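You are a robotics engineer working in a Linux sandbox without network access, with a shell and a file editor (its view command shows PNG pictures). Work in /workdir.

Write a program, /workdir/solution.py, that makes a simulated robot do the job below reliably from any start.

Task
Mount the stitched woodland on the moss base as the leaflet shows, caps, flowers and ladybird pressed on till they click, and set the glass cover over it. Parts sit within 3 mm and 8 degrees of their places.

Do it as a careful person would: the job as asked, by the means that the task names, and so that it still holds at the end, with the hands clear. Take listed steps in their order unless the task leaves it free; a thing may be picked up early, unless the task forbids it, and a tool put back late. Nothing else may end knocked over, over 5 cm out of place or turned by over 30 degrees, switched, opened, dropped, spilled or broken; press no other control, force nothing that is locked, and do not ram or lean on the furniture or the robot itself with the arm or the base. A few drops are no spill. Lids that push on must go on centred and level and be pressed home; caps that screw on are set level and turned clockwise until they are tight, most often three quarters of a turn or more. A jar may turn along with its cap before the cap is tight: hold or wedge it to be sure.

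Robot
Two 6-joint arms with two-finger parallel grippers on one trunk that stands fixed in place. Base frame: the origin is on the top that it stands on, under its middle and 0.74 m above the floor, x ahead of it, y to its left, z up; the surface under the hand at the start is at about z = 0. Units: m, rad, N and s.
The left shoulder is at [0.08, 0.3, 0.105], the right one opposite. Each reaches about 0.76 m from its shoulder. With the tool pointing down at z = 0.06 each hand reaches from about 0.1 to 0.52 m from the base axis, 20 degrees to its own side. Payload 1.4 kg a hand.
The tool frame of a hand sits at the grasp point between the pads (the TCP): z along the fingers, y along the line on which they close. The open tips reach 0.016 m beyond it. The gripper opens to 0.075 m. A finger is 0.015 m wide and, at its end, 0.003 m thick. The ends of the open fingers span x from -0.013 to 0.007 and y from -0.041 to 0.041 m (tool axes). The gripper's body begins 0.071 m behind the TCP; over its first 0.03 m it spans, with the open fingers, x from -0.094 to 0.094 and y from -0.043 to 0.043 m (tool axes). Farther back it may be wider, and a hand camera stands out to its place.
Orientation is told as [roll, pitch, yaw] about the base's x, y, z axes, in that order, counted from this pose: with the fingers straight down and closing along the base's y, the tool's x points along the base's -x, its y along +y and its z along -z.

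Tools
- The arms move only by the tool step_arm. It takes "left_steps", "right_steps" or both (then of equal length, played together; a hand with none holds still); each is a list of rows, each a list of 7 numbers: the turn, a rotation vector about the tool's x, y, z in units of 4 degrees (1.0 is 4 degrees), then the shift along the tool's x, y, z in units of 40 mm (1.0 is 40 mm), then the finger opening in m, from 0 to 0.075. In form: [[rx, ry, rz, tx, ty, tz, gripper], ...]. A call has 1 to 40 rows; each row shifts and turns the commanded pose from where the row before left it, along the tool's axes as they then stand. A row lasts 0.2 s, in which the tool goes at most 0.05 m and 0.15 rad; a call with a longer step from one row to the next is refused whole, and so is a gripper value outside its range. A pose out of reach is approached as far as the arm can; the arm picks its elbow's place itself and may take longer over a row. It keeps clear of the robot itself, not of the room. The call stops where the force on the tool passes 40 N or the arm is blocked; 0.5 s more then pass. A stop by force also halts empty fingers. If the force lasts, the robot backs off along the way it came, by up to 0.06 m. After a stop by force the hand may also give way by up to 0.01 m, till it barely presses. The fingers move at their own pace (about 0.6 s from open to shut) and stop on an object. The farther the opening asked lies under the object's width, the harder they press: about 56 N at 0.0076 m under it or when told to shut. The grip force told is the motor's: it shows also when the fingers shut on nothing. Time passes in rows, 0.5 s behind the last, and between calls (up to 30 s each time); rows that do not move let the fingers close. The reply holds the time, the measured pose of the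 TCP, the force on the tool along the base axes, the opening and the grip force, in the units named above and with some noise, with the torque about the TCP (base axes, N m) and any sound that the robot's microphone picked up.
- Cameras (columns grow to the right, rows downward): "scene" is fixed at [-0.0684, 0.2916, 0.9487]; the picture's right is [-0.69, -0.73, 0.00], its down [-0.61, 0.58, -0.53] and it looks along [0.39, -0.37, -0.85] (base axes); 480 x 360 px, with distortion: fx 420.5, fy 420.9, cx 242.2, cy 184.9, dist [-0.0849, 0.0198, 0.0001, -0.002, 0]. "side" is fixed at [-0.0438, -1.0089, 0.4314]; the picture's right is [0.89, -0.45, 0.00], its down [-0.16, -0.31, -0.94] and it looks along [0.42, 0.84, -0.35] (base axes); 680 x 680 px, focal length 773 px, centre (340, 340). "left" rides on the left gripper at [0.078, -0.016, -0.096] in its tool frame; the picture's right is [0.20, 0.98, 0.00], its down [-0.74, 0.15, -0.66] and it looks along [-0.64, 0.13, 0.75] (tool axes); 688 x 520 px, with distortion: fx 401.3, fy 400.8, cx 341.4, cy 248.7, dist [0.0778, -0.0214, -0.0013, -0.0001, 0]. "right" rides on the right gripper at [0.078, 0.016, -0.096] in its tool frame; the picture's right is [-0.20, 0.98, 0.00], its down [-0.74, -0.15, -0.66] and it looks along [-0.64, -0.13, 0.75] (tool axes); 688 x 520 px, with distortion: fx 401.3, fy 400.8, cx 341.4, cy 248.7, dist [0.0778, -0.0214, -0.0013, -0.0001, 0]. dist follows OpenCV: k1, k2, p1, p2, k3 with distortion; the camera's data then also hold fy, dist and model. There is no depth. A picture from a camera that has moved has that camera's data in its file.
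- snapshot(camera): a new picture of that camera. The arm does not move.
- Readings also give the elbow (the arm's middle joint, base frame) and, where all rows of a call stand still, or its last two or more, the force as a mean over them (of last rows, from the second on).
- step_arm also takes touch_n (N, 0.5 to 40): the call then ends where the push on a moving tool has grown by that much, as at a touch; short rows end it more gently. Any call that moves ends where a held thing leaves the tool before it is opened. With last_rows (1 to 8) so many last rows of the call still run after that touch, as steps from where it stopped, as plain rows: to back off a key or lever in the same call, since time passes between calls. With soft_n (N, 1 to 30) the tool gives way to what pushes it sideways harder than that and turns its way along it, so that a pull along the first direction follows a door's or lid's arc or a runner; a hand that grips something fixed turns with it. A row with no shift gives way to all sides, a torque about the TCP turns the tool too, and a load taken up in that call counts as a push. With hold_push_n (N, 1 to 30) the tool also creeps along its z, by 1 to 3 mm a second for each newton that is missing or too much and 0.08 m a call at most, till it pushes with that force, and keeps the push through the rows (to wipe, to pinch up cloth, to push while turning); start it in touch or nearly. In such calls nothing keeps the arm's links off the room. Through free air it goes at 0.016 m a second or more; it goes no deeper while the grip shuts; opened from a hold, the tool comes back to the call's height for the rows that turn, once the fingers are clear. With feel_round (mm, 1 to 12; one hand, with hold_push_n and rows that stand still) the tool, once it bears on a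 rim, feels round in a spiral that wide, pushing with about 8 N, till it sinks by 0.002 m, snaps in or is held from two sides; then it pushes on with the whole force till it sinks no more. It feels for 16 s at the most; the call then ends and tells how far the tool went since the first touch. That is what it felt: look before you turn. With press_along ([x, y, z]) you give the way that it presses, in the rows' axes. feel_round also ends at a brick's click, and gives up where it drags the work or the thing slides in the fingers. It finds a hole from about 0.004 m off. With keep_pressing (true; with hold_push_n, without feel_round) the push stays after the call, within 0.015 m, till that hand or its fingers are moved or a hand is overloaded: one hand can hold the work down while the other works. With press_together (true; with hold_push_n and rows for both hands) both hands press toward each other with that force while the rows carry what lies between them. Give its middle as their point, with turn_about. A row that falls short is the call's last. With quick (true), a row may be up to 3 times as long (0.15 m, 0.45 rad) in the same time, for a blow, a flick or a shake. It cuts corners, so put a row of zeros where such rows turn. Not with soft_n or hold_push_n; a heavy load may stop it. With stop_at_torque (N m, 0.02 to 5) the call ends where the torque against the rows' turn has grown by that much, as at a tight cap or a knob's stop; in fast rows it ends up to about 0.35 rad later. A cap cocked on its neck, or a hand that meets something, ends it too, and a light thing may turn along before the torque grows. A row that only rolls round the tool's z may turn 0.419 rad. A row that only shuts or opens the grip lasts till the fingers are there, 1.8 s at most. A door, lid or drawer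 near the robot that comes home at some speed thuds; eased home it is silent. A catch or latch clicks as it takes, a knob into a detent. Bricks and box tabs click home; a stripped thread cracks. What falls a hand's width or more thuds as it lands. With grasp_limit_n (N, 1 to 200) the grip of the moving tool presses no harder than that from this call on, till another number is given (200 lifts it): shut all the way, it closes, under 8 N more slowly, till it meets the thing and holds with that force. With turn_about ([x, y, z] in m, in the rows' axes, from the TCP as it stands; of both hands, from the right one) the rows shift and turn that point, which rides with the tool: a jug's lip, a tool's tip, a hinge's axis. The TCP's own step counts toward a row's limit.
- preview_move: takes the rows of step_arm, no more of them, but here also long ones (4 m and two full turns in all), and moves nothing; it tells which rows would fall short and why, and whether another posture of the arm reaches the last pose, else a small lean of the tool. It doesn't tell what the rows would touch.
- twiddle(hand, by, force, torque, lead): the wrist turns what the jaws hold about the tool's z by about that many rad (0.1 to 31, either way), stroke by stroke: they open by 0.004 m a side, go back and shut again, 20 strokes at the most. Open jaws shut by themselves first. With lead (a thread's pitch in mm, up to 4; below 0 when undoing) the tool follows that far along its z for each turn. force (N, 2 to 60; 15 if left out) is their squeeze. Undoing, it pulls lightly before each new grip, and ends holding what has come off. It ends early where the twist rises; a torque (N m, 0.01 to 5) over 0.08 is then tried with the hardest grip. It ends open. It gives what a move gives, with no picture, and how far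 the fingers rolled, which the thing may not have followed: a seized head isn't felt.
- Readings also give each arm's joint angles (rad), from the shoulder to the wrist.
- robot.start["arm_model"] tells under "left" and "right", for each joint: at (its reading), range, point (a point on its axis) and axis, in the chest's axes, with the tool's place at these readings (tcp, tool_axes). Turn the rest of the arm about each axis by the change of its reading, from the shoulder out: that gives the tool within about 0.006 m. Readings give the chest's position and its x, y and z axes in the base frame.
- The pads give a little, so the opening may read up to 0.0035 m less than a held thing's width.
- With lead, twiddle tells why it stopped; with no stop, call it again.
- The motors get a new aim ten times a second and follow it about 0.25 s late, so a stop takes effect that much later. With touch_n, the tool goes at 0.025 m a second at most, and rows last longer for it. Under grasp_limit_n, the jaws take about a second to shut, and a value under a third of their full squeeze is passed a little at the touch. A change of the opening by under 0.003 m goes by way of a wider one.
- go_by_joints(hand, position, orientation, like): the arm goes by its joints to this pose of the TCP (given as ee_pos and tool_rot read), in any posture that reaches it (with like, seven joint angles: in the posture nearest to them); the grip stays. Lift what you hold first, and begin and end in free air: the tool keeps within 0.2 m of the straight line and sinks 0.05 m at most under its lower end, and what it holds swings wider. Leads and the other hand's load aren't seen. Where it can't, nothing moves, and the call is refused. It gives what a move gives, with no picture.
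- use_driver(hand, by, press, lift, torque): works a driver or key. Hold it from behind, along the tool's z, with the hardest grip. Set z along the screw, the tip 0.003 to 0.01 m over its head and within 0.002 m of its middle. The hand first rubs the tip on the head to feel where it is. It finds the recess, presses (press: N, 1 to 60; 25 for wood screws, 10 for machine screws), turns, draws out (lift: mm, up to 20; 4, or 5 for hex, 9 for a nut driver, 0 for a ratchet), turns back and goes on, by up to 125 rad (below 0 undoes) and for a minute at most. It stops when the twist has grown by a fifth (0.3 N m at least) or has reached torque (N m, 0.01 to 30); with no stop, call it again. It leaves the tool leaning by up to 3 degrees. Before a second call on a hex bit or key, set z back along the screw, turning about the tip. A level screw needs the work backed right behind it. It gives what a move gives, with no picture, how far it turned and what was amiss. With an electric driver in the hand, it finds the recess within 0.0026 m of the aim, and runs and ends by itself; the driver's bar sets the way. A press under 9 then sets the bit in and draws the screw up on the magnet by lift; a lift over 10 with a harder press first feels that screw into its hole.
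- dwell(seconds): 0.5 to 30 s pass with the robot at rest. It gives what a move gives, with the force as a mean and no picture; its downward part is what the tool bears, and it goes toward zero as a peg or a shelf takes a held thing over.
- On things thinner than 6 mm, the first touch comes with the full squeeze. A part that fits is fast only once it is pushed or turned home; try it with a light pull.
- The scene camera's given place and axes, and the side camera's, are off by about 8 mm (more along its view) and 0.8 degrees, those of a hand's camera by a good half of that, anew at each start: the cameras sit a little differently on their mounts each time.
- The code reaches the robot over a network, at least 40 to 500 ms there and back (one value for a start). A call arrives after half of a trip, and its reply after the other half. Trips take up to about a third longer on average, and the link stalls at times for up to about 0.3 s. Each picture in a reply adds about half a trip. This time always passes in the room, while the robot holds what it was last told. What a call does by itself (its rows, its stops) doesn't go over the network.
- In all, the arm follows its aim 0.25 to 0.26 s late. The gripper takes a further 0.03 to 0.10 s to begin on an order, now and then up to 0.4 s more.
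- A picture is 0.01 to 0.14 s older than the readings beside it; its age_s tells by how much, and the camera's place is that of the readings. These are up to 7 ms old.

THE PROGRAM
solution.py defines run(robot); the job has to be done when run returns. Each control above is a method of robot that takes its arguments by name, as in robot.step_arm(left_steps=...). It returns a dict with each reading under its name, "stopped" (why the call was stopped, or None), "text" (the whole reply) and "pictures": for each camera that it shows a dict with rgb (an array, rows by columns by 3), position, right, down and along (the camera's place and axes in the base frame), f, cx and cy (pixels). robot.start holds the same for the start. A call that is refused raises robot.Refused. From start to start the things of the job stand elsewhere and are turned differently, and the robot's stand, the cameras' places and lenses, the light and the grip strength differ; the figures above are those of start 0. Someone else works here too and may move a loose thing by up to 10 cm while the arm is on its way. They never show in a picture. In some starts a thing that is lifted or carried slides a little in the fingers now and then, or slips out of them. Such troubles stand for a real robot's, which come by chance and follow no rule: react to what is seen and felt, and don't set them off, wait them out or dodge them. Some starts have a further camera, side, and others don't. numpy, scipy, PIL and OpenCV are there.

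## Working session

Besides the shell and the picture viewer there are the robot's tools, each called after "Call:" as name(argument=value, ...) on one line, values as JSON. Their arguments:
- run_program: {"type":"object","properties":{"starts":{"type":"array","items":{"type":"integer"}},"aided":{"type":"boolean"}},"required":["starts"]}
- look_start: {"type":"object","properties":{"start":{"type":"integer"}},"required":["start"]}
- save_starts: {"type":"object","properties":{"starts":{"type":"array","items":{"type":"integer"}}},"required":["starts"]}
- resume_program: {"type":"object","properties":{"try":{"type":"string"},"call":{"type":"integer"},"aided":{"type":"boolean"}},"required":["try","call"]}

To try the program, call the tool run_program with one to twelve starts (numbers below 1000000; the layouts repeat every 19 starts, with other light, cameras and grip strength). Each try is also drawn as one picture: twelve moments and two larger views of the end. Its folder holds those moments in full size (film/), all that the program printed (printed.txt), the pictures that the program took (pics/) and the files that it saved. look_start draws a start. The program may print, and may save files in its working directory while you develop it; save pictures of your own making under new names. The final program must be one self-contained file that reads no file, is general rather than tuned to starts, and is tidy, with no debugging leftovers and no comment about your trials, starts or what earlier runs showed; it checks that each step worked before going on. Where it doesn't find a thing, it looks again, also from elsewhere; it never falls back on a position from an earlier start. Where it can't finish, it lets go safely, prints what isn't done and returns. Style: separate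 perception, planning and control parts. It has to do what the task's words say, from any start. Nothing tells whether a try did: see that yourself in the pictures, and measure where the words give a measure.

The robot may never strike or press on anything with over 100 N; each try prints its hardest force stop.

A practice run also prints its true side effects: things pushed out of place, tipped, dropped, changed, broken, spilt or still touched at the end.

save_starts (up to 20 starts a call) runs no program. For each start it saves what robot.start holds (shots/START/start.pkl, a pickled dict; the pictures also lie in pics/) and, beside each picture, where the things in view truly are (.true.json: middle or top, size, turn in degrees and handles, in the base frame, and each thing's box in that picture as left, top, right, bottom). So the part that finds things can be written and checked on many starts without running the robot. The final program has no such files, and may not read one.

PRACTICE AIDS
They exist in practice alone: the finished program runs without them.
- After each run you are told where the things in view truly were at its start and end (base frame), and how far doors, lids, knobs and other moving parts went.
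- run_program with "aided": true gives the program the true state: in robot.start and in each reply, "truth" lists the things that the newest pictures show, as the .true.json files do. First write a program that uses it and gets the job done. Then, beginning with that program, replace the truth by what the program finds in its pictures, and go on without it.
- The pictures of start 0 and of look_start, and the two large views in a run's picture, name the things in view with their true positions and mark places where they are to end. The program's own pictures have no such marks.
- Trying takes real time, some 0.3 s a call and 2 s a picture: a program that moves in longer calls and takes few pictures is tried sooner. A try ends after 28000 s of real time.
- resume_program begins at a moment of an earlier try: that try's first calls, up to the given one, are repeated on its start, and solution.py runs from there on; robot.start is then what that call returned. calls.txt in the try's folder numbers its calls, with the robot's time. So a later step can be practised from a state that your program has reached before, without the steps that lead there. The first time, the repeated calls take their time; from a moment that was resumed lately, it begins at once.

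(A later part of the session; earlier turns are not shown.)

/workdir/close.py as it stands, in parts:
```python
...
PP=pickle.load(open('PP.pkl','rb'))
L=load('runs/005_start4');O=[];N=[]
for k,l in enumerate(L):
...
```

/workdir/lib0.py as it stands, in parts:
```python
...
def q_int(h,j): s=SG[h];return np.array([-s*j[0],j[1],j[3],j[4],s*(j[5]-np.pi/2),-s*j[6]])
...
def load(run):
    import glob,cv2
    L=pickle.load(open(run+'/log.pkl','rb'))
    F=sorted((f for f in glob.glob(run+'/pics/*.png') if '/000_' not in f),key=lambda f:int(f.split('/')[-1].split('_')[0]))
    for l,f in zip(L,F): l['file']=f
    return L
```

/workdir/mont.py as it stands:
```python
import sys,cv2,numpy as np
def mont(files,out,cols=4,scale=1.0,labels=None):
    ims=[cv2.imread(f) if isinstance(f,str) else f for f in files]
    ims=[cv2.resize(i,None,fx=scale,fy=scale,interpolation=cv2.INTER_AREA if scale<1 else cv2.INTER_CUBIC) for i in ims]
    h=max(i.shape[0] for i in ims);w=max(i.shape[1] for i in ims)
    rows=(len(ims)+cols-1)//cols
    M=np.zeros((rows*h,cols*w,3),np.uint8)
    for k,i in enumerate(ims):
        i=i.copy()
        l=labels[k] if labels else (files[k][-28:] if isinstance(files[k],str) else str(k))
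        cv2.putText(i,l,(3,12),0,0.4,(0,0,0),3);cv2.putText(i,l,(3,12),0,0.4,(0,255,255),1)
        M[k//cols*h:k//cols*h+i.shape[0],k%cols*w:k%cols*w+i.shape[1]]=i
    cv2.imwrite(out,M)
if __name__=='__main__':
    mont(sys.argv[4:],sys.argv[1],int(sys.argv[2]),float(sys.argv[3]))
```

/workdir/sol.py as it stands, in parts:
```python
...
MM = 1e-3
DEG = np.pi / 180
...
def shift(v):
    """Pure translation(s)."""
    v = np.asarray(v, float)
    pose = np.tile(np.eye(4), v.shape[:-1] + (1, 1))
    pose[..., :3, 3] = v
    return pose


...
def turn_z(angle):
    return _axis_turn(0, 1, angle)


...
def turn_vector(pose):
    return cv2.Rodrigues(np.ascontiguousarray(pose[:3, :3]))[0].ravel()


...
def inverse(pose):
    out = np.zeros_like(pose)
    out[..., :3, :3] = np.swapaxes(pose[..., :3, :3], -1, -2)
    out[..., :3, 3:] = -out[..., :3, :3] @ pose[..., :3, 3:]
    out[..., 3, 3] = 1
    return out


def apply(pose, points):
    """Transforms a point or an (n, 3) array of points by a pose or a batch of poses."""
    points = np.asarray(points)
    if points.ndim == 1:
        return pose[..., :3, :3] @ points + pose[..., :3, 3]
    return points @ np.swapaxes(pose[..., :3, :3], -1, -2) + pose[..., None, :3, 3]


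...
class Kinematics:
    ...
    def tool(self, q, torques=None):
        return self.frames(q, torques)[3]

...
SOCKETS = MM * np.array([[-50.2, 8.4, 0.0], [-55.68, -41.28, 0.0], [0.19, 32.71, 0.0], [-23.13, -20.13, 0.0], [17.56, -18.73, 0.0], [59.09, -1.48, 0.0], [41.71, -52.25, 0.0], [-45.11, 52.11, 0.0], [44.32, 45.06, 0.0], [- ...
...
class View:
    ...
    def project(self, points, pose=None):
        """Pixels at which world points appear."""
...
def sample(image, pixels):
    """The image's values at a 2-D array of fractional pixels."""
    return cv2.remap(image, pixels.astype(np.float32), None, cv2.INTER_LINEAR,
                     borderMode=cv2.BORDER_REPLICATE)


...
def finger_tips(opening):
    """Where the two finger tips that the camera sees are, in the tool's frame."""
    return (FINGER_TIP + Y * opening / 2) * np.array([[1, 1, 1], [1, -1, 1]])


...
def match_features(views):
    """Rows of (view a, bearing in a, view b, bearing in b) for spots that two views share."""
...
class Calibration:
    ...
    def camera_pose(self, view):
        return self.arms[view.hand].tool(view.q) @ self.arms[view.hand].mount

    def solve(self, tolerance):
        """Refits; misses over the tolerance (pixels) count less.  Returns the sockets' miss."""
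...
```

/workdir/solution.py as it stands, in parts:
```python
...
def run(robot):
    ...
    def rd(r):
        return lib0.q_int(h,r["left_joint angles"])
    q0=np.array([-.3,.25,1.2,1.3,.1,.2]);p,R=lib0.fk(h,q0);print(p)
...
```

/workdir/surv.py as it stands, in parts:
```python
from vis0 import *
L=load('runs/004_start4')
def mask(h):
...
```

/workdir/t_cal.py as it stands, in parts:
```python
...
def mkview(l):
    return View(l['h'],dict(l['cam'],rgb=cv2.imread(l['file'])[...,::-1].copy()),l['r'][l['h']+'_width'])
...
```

Call:
run_program(starts=[7], aided=true)

```text
start 7: the program ran to its end; ended at 133 s after 91 calls; force stops 0; side effects: none; picture: runs/010_start7/film.png
truly, at the start (base frame, m): moss base middle [0.301, -0.058, 0.017], turned -84.0 degrees; stitched snail middle [0.188, 0.332, 0.007], turned 111.0 degrees; stitched acorn middle [0.093, 0.031, 0.021], turned 144.0 degrees; stitched acorn middle [0.145, 0.345, 0.01], turned -126.0 degrees; tall fern middle [0.569, 0.261, 0.005], turned -14.0 degrees; short fern middle [0.191, 0.248, 0.005], turned -36.0 degrees; short toadstool stalk middle [0.234, 0.43, 0.023], turned -50.0 degrees; medium toadstool stalk middle [0.263, 0.093, 0.033], turned -47.0 degrees; tall toadstool stalk middle [0.421, 0.29, 0.05], turned -90.0 degrees; short flower stem middle [0.153, 0.374, 0.027], turned 55.0 degrees; tall flower stem middle [0.421, 0.22, 0.046], turned -90.0 degrees; glass cover middle [0.263, -0.444, 0.091], turned 88.0 degrees; toadstool cap middle [0.159, -0.218, 0.009], turned 176.0 degrees; toadstool cap middle [0.447, -0.254, 0.01], turned -91.0 degrees; toadstool cap middle [0.078, -0.15, 0.014], turned 97.0 degrees; flower head middle [0.14, 0.267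, 0.009], turned 106.0 degrees
truly, at the end (base frame, m): moss base middle [0.301, -0.058, 0.017], turned -84.0 degrees; stitched snail middle [0.188, 0.332, 0.007], turned 111.0 degrees; stitched acorn middle [0.093, 0.031, 0.021], turned 144.0 degrees; stitched acorn middle [0.145, 0.345, 0.01], turned -126.0 degrees; tall fern middle [0.569, 0.261, 0.005], turned -14.0 degrees; short fern middle [0.191, 0.248, 0.005], turned -36.0 degrees; short toadstool stalk middle [0.234, 0.43, 0.023], turned -50.0 degrees; medium toadstool stalk middle [0.263, 0.093, 0.033], turned -47.0 degrees; tall toadstool stalk middle [0.421, 0.29, 0.05], turned -90.0 degrees; short flower stem middle [0.153, 0.374, 0.027], turned 55.0 degrees; tall flower stem middle [0.421, 0.22, 0.046], turned -90.0 degrees; glass cover middle [0.263, -0.444, 0.091], turned 88.0 degrees; toadstool cap middle [0.159, -0.218, 0.009], turned 176.0 degrees; toadstool cap middle [0.447, -0.254, 0.01], turned -91.0 degrees; toadstool cap middle [0.078, -0.15, 0.014], turned 97.0 degrees; flower head middle [0.14, 0.267, 0.009], turned 106.0 degrees
[0.4234 0.2141 0.2128]
[0.3126 0.2362 0.2709] [0.2515 0.9647 0.079 ] [ 0.8691 -0.1892 -0.457 ]
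[0.3126 0.2363 0.2709] [0.2514 0.9647 0.0791] [ 0.8692 -0.1891 -0.4569]
[0.3126 0.2363 0.2709] [0.2514 0.9647 0.0792] [ 0.8693 -0.1891 -0.4568]
[0.3127 0.2363 0.2709] [0.2513 0.9647 0.0792] [ 0.8693 -0.189  -0.4567]
```

```bash
cd /workdir && python3 -c "
import pickle,numpy as np
np.set_printoptions(precision=1,suppress=True,linewidth=220)
L=pickle.load(open('runs/010_start7/log.pkl','rb'));p=L[0][2];e=L[0][3]['left_ee_pos']
f=lambda a:' '.join('%3d'%round(x*1e3) for x in a)
for t,qs,r,c in L: print(t,c['clock'],f(qs[-1]-r),'|',f(r-p),(np.array(c['left_ee_pos'])-e)*1e3);p=r;e=c['left_ee_pos']
"
```

```text
dwell 2.2   2   0  -3 -14  11  12 |   0   0   0   0   0   0 [0. 0. 0.]
dwell 3.4   2   0  -3 -14  11  12 |   0   0   0   0   0   0 [0.  0.1 0. ]
dwell 4.5   2   0  -1 -14  11  12 |   0   0  -2   0   0   0 [0. 0. 0.]
dwell 5.7   2   0  -1 -14  11  12 |   0   0   0   0   0   0 [0.1 0.  0. ]
dwell 6.8   2   0  -1 -14  11  12 |   0   0   0   0   0   0 [0. 0. 0.]
dwell 8.2   2   0  -1 -14  11  10 |   0   0   0   0   0   2 [0.  0.1 0. ]
dwell 9.6   2   0  -1 -14  11  10 |   0   0   0   0   0   0 [0.1 0.  0.1]
dwell 11.0   2   0  -1 -12  11  10 |   0   0   0  -2   0   0 [0. 0. 0.]
pre 12.2   5   9  -9  -6  14  15 |   0   1   0   0   3   0 [0.2 0.6 0.1]
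stair 13.0   3  10 -11  -6  14  13 |   2   0   0   0   0   2 [0.1 0.4 0.1]
stair 13.9   3  12 -12  -5  11  12 |   0   0   0   0   4   2 [0.  0.6 0. ]
stair 14.8   4  13 -13  -3  12  13 |   0   0   0  -1   0   0 [0.5 0.2 0.1]
stair 15.7   4  15 -15  -2   8  13 |   0   0   0   0   5   0 [0.4 0.4 0. ]
stair 16.5   5  17 -16  -1   7  13 |   0   0   0   0   2   1 [ 0.4  0.7 -0.1]
stair 17.4   5  18 -17   0   8  14 |   0   0   0   0   0   0 [0.1 0.1 0. ]
stair 18.3   4  20 -18   1   9  13 |   2   0   0   0   0   2 [0.1 0.  0.1]
stair 19.1   4  21 -20   2  10  13 |   0   0   0   0   0   0 [0.  0.1 0. ]
stair 20.0   4  23 -21   2  11  14 |   0   0   0   0   0   0 [0.1 0.  0. ]
stair 20.9   5  13 -13   3  12  13 |   0  11  -9   0   0   2 [ 2.1 -0.5 -1.4]
stair 21.8   5  12 -12   4  11  11 |   0   3  -3   0   2   2 [0.9 0.4 0.1]
stair 22.6   5  13 -13   5  12  12 |   1   0   0   0   0   0 [0.1 0.2 0. ]
stair 23.5   3  15 -14   6  13  12 |   2   0   0   0   0   1 [0.  0.8 0. ]
stair 24.4   3  17 -16   7  13  13 |   0   0   0   0   0   0 [0.1 0.2 0. ]
stair 25.2   0  18 -17   8  14   9 |   4   0   0   0   0   4 [0.4 1.1 0.1]
stair 26.1   2  20 -18   9  14  10 |  -2   0   0   0   1   0 [0.1 0.2 0. ]
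pre 27.0  -5 -24   5 -12  -9  -8 |  -5  -1  14  -5  -3  -2 [-1.6 -2.2 -3.3]
stair 27.8  -5 -21   6  -8 -10  -9 |   0  -4   1  -4   0   0 [ 0.2 -0.4  0.6]
stair 28.7  -5 -23   7  -9 -11 -10 |   0   0   0   0   0   0 [-0.1  0.   0.1]
stair 29.6  -6 -24   8 -10 -12 -11 |   0   0   0   0   0   0 [ 0.  -0.1  0. ]
stair 30.4  -4 -23  10  -9 -13  -9 |  -2  -3   0  -2   0  -2 [-0.4 -0.9  1.3]
stair 31.5  -3 -21   7 -10 -14  -9 |  -2  -4   4   0   0  -1 [-0.5 -0.5  0.4]
stair 32.4  -3 -22   8 -11 -10 -10 |   0   0   0   0  -4   0 [-0.4 -0.3 -0.2]
stair 33.3  -4 -24   9 -12 -11 -11 |   0   0   0   0   0   0 [-0.1 -0.2  0. ]
stair 34.1  -4 -25  11 -13 -12 -11 |   0   0   0   0   0   0 [0. 0. 0.]
stair 35.2  -2 -22   7  -6 -13 -12 |  -2  -5   5  -7   0   0 [-0.1 -0.2  0.5]
stair 36.1  -3 -23   8  -7 -11 -13 |   0   0   0   0  -3   0 [-0.1 -0.3  0.3]
stair 37.0  -5 -23   8  -8 -12 -13 |   2  -2   2   0   0   0 [-0.2  0.1  0.4]
stair 37.8  -4 -24   9  -9 -13 -12 |  -2   0   0   0   0  -2 [-0.2 -0.3  0. ]
stair 38.7  -4 -26  10 -10 -10 -13 |   0   0   0   0  -4   0 [ 0.1 -0.9  0. ]
stair 39.6  -4 -28  12 -11 -11 -14 |   0   0   0   0   0   0 [-0.1  0.   0. ]
stair 40.5  -4 -20   8 -11 -12 -12 |  -1  -9   5  -1   0  -2 [-1.   0.   1.4]
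stair 41.4  -4 -22   9 -12 -10 -11 |   0   0   0   0  -3  -2 [ 0.  -0.7 -0.2]
d1 44.3   3  10 -12   2   6   5 |   3   9 -10   0   9   2 [ 2.6  2.1 -0.1]
d1 47.2   1   4  -8   6  -1   3 |   0   5  -4   3   3   2 [ 0.7 -0.1 -0.8]
d1 50.0   0  -4   0   4  -1   0 |   0   2  -3   4   0   0 [-0.7  0.3  0.3]
d1 52.9   0  -5  -3   0   1   3 |   0   0   0   0   4   2 [0.2 1.  0.4]
d1 55.9  -2 -15  -2  -1  -4   0 |  -2  -3   0   0   0   0 [-0.1 -1.1  0.6]
d1 58.7   2  -9  -1   7  -2   0 |   6   0   0   3   0   1 [-0.2  2.1  0. ]
d2 62.8  -1  -2  -7  -2  -2  -1 |  -2 -11   3   0  -9  -3 [-2.4 -1.7  2.5]
d2 66.9  -2  -5  -3  -2  -1  -1 |   2   9  -2   0   5   0 [ 1.6  1.  -2.3]
d2 71.1   1  -8   2  -1  -2  -3 |  -2  17  -8  -5   4   2 [ 3.7 -0.9 -3.4]
d2 75.2   0  -2  -5   1  -4  -2 |   2 -21   3   2  -7   0 [-2.7  0.2  6.2]
d2 79.2  -2   1  -5   0   2  -3 |   0   7  12  -4   1   0 [-0.2  0.6 -5.8]
d2 83.3   0  -1  -7   4  -1  -3 |  -2   6   7   2   7   1 [-0.8  0.8 -3.9]
d3 87.0   0  -6  -8   2  -5  -4 |  -2   5 -12   5  -3  -3 [ 0.8 -2.   1.8]
d3 90.6  -2  -6  -9   1  -4  -5 |   4  -9  -2  -2  -7   2 [0.  0.7 3.1]
d3 94.3   0   0  -9   3   1  -4 |   0   2   9  -3   5   5 [-0.3  1.5 -2.6]
d3 98.0   0  -5  -9   2   0  -5 |   0   2  -3   0   4  -9 [ 1.  -0.1  0.8]
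d3 101.7   0  -5  -9   4  -4   1 |  -2  -2   8   0  -4   5 [-1.7 -0.5 -2.9]
d3 105.3  -2  -3 -16   5  -3  -6 |   2   3 -10   0  -2  -1 [ 1.7 -0.7  2.2]
pre 106.2  -3  -7  -8   3   1  -1 |   1  -1   0   0   0   0 [0.2 0.5 0.4]
pulse 107.3   0  -1   0   0   0  -1 |   0   1   0   0   0   1 [ 0.1  0.4 -0.2]
pulse 108.4   0   0   0   0   0   0 |   0   0   0   0   0   0 [ 0.  -0.1  0. ]
pulse 109.5   0   0   0   0   0   0 |   0   0   0   0   0   0 [-0.2  0.3 -0.1]
pulse 110.5   0   0   0   0   0   0 |   0   0   0   0   0   0 [0.  0.1 0. ]
pulse 111.6  -2   0   0   0   0   0 |   2   0   0   0   0   0 [ 0.1  0.1 -0.3]
pulse 112.7   0   0  -2   0  -2  -2 |   0   0   2   0   2   2 [0.3 0.4 0.1]
pulse 113.7   0   0   0   0   0  -2 |   0   0   0   0   0   2 [ 0.1  0.4 -0.1]
pulse 114.8   2   0   0   0  -2   0 |  -2   0   0   0   2   0 [ 0.  -0.4  0. ]
pulse 115.8  -2  -6   0   0  -2  -2 |   2   6   0   0   2   2 [ 0.6  0.3 -1.8]
pulse 116.9   0  -8   4   0  -3   0 |   0   8  -4   0   3   0 [ 1.2  1.  -2.4]
pulse 118.0   0 -11   5  -3  -2  -3 |   0  11  -5   3   2   3 [ 1.2 -0.2 -1.8]
pulse 119.1   2 -10   4   0  -5   0 |  -2  10  -4   0   5   0 [ 1.3 -0.1 -2.8]
pre 120.0  -2 -26   3  -2 -11 -11 |  -1 -17   0   2  -4   0 [-1.7 -0.8  5.9]
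pulse 121.1  -1   2  -4   2  -2   0 |   1  -2   4  -2   2   0 [-0.5  1.3 -0.1]
pulse 122.2   0   0  -5   1   0   0 |   0   0   5  -1   0   0 [-0.3  0.  -1.2]
pulse 123.2   0   0  -4   2   0   0 |   0   0   4  -2   0   0 [-0.3  0.4 -1.2]
pulse 124.3  -2   0 -12   2   0   0 |   2   0  12  -2   0   0 [-1.   0.3 -2.9]
pulse 125.4   0   2 -14   5   0   0 |   0  -2  14  -5   0   0 [-1.5  0.4 -3.5]
pulse 126.4   0   0 -10   4   2   0 |   0   0  10  -4  -2   0 [-0.6  0.4 -3. ]
pulse 127.5   0   1 -14   5   0   0 |   0  -1  14  -5   0   0 [-1.2  0.  -3.1]
pulse 128.6   0   0 -12   5   0   0 |   0   0  12  -5   0   0 [-1.1  0.6 -3.4]
pulse 129.6   0   0  -7   4   0   0 |   0   0   7  -4   0   0 [ 0.   0.  -1.4]
pulse 130.7   0   0 -16   8   1   0 |   0   0  16  -8  -1   0 [-1.3 -0.4 -4.1]
pulse 131.8   0   4 -17   7   2   0 |   0  -4  17  -7  -2   0 [-1.4  0.5 -3.3]
pulse 132.9   2   5 -18   6   2   2 |  -2  -5  18  -6  -2  -2 [-2.2 -0.2 -3.4]
```

```bash
cd /workdir
cat > t_g.py <<'EOF'
from sol import *
import pickle,lib0
from t_cal import mkview
from mont import mont
C=pickle.load(open('CC.pkl','rb'))['runs/004_start4'];L=lib0.load('runs/005_start4');I=[]
for k,plane in ((4,'xz'),(1,'yz'),(3,'yz')):
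    l=L[k];v=mkview(l);v.q=v.q-(l['qc']['right']-v.q)*[.48,.05,.035,.045,.07,.13];v.pose=C.camera_pose(v)
    q=lib0.q_int('left',l['r']['left_joint angles']);q=q-(l['qc']['left']-q)*[.48,.05,.035,.045,.07,.13];T=C.arms['left'].tool(q)
    print(q,l['r']['left_width'],apply(inverse(T),v.eye))
    a=np.arange(-130,130,1/2.4)*MM;b=np.arange(-290,40,1/2.4)*MM;A,B=np.meshgrid(a,b)
    P=np.stack([A,0*A,B] if plane=='xz' else [0*A+.005,A,B],-1)
    im=sample(v.rgb,v.project(apply(T,P)))[...,::-1];im=((im/255.)**.6*255).astype(np.uint8).copy()
    for t in range(-120,121,20): x=int((t+130)*2.4);cv2.line(im,(x,0),(x,1000),(255,128,0) if t else (0,0,255),1);cv2.putText(im,str(t),(x,780),0,.35,(0,0,0))
    for t in range(-280,41,20): y=int((t+290)*2.4);cv2.line(im,(0,y),(1000,y),(255,128,0) if t else (0,0,255),1);cv2.putText(im,str(t),(0,y),0,.35,(0,0,0))
    I.append(im)
mont(I,'v/a.png',3)
EOF
python3 t_g.py
```

```text
[-0.32  0.18  1.57  1.4  -0.01 -0.31] 0.0203 [ 0.   -0.3  -0.07]
[-0.32  0.18  1.57  1.4  -0.01  1.24] 0.0749 [-0.34 -0.05 -0.07]
[-0.32  0.18  1.57  1.4  -0.01  1.24] 0.0203 [-0.34 -0.05 -0.07]
```

View /workdir/v/a.png

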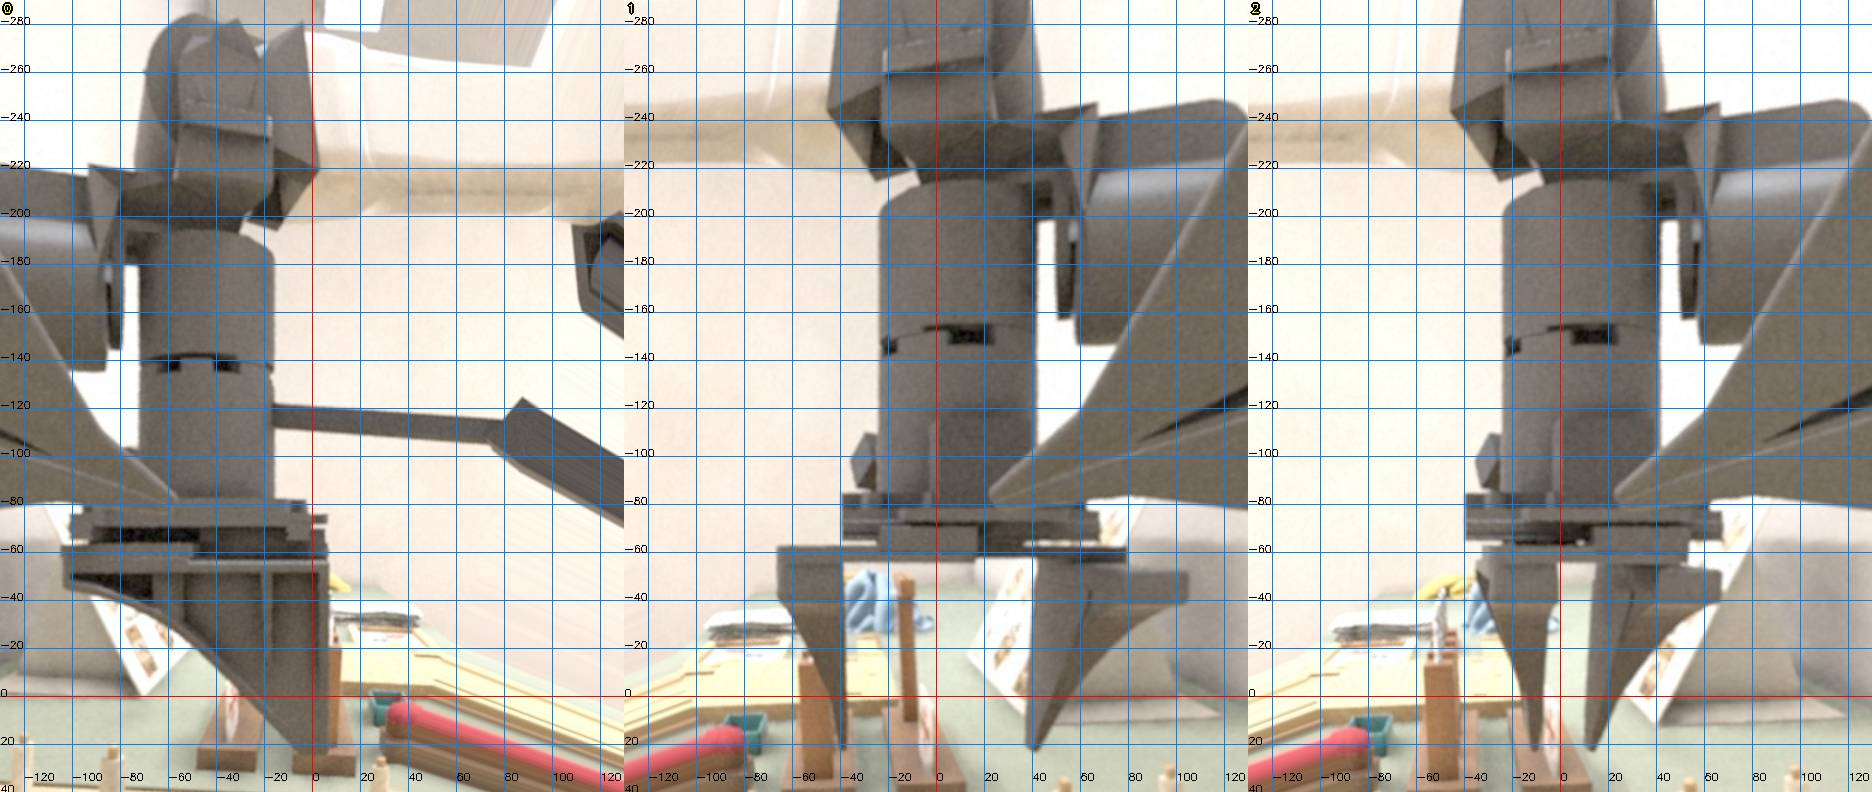

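```bash
cd /workdir && cat > t_g2.py <<'EOF'
from sol import *
import pickle,lib0
from t_cal import mkview
np.set_printoptions(precision=1,suppress=True,linewidth=220)
C=pickle.load(open('CC.pkl','rb'))['runs/004_start4'];L=lib0.load('runs/005_start4');I=[]
PL=[.48,.05,.035,.045,.07,.13]
for v in C.views: v.rgb=cv2.imread(v.file)[...,::-1].copy()
n=len(C.views)
for l in L:
    v=mkview(l);v.q=v.q-(l['qc'][v.hand]-v.q)*PL;v.pose=C.camera_pose(v);C.views.append(v)
C.matches=match_features(C.views)
def tip():
  for k in (0,1,3,4):
    l=L[k];q=lib0.q_int('left',l['r']['left_joint angles']);q=q-(l['qc']['left']-q)*PL;T=C.arms['left'].tool(q)
    print(C.views[n+k].q,C.views[n+k].project(apply(T,finger_tips(l['r']['left_width']))).ravel())
tip();P=[v.pose for v in C.views]
print(C.solve(6),C.solve(1.2));tip()
for k in range(n,n+12):
    m=(C.matches[:,0]==k)|(C.matches[:,4]==k);E=inverse(P[k])@C.views[k].pose;print(k,m.sum(),np.median(abs(C.last[2][m])),E[:3,3]*1e3,turn_vector(E)*1e3)
b=C.truth;W=C.base@inverse(shift([*b['centre'][:2],.034])@turn_z(b['yaw']*DEG))
v=C.views[n+4];im=cv2.resize(v.rgb[...,::-1],None,fx=2.5,fy=2.5)
for t in L[4]['r']['truth']:
    for z in t['foot_top_z']:
        u=(v.project(apply(W,np.r_[t['centre'][:2],z]))+.5)*2.5;cv2.circle(im,tuple(map(int,u)),3,(0,0,255),-1)
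for s in SOCKETS: cv2.circle(im,tuple(map(int,(v.project(apply(C.base,s))+.5)*2.5)),3,(0,0,255),-1)
l=L[4];q=lib0.q_int('left',l['r']['left_joint angles']);q=q-(l['qc']['left']-q)*PL;T=C.arms['left'].tool(q)
for s in finger_tips(.02): cv2.circle(im,tuple(map(int,(v.project(apply(T,s))+.5)*2.5)),3,(255,0,255),-1)
cv2.imwrite('v/a.png',im[:,:900])
EOF
python3 t_g2.py
```

```text
[ 0.4  0.6  1.1  1.1  1.4 -0.2] [260.1  68.9 228.2  53.3]
[ 0.4  0.6  1.1  1.1  1.4 -0.2] [230.3 173.3 259.   81.7]
[ 0.4  0.6  1.1  1.1  1.4 -0.2] [240.3 142.4 249.1 114.7]
[ 0.4  0.6  1.1  1.1  1.4 -0.2] [252.1  63.6 242.9  58.7]
0.5445000735314238 0.4733789282353058
[ 0.4  0.6  1.1  1.1  1.4 -0.2] [255.9  67.2 223.3  51.4]
[ 0.4  0.6  1.1  1.1  1.4 -0.2] [225.8 171.5 254.9  79.9]
[ 0.4  0.6  1.1  1.1  1.4 -0.2] [235.9 140.6 244.8 112.9]
[ 0.4  0.6  1.1  1.1  1.4 -0.2] [247.8  61.8 238.3  56.9]
48 236 0.3913658456941518 [1.  0.7 0.4] [-0.3  8.2 -5.4]
49 235 0.40544909525324446 [1.  0.7 0.4] [-0.3  8.2 -5.4]
50 226 0.536623821422185 [1.  0.7 0.4] [-0.3  8.2 -5.4]
51 217 0.4783381658081142 [1.  0.7 0.4] [-0.3  8.2 -5.4]
52 248 0.5347823917873207 [1.  0.7 0.4] [-0.3  8.2 -5.4]
53 40 1.2875503439534137 [-0.3  0.   0. ] [-2.   2.6 -0.9]
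54 249 0.5160161294916656 [ 0.  -0.1 -0.7] [ 1.1  2.8 -0.7]
55 254 0.7464923572873926 [-0.   0.5 -0.1] [ 0.6  1.  -2. ]
56 198 0.7169002008781948 [ 0.1 -0.7 -0.8] [-2.   1.1 -1.8]
57 352 0.6071975933759379 [ 0.6 -0.1 -0.4] [-1.  -0.  -2.6]
58 349 0.4525059139299151 [ 0.2 -0.  -0.5] [ 0.9  2.1 -1.1]
59 77 0.9215861759206295 [-0.4  0.1  0. ] [-2.2  2.3 -0.8]
```

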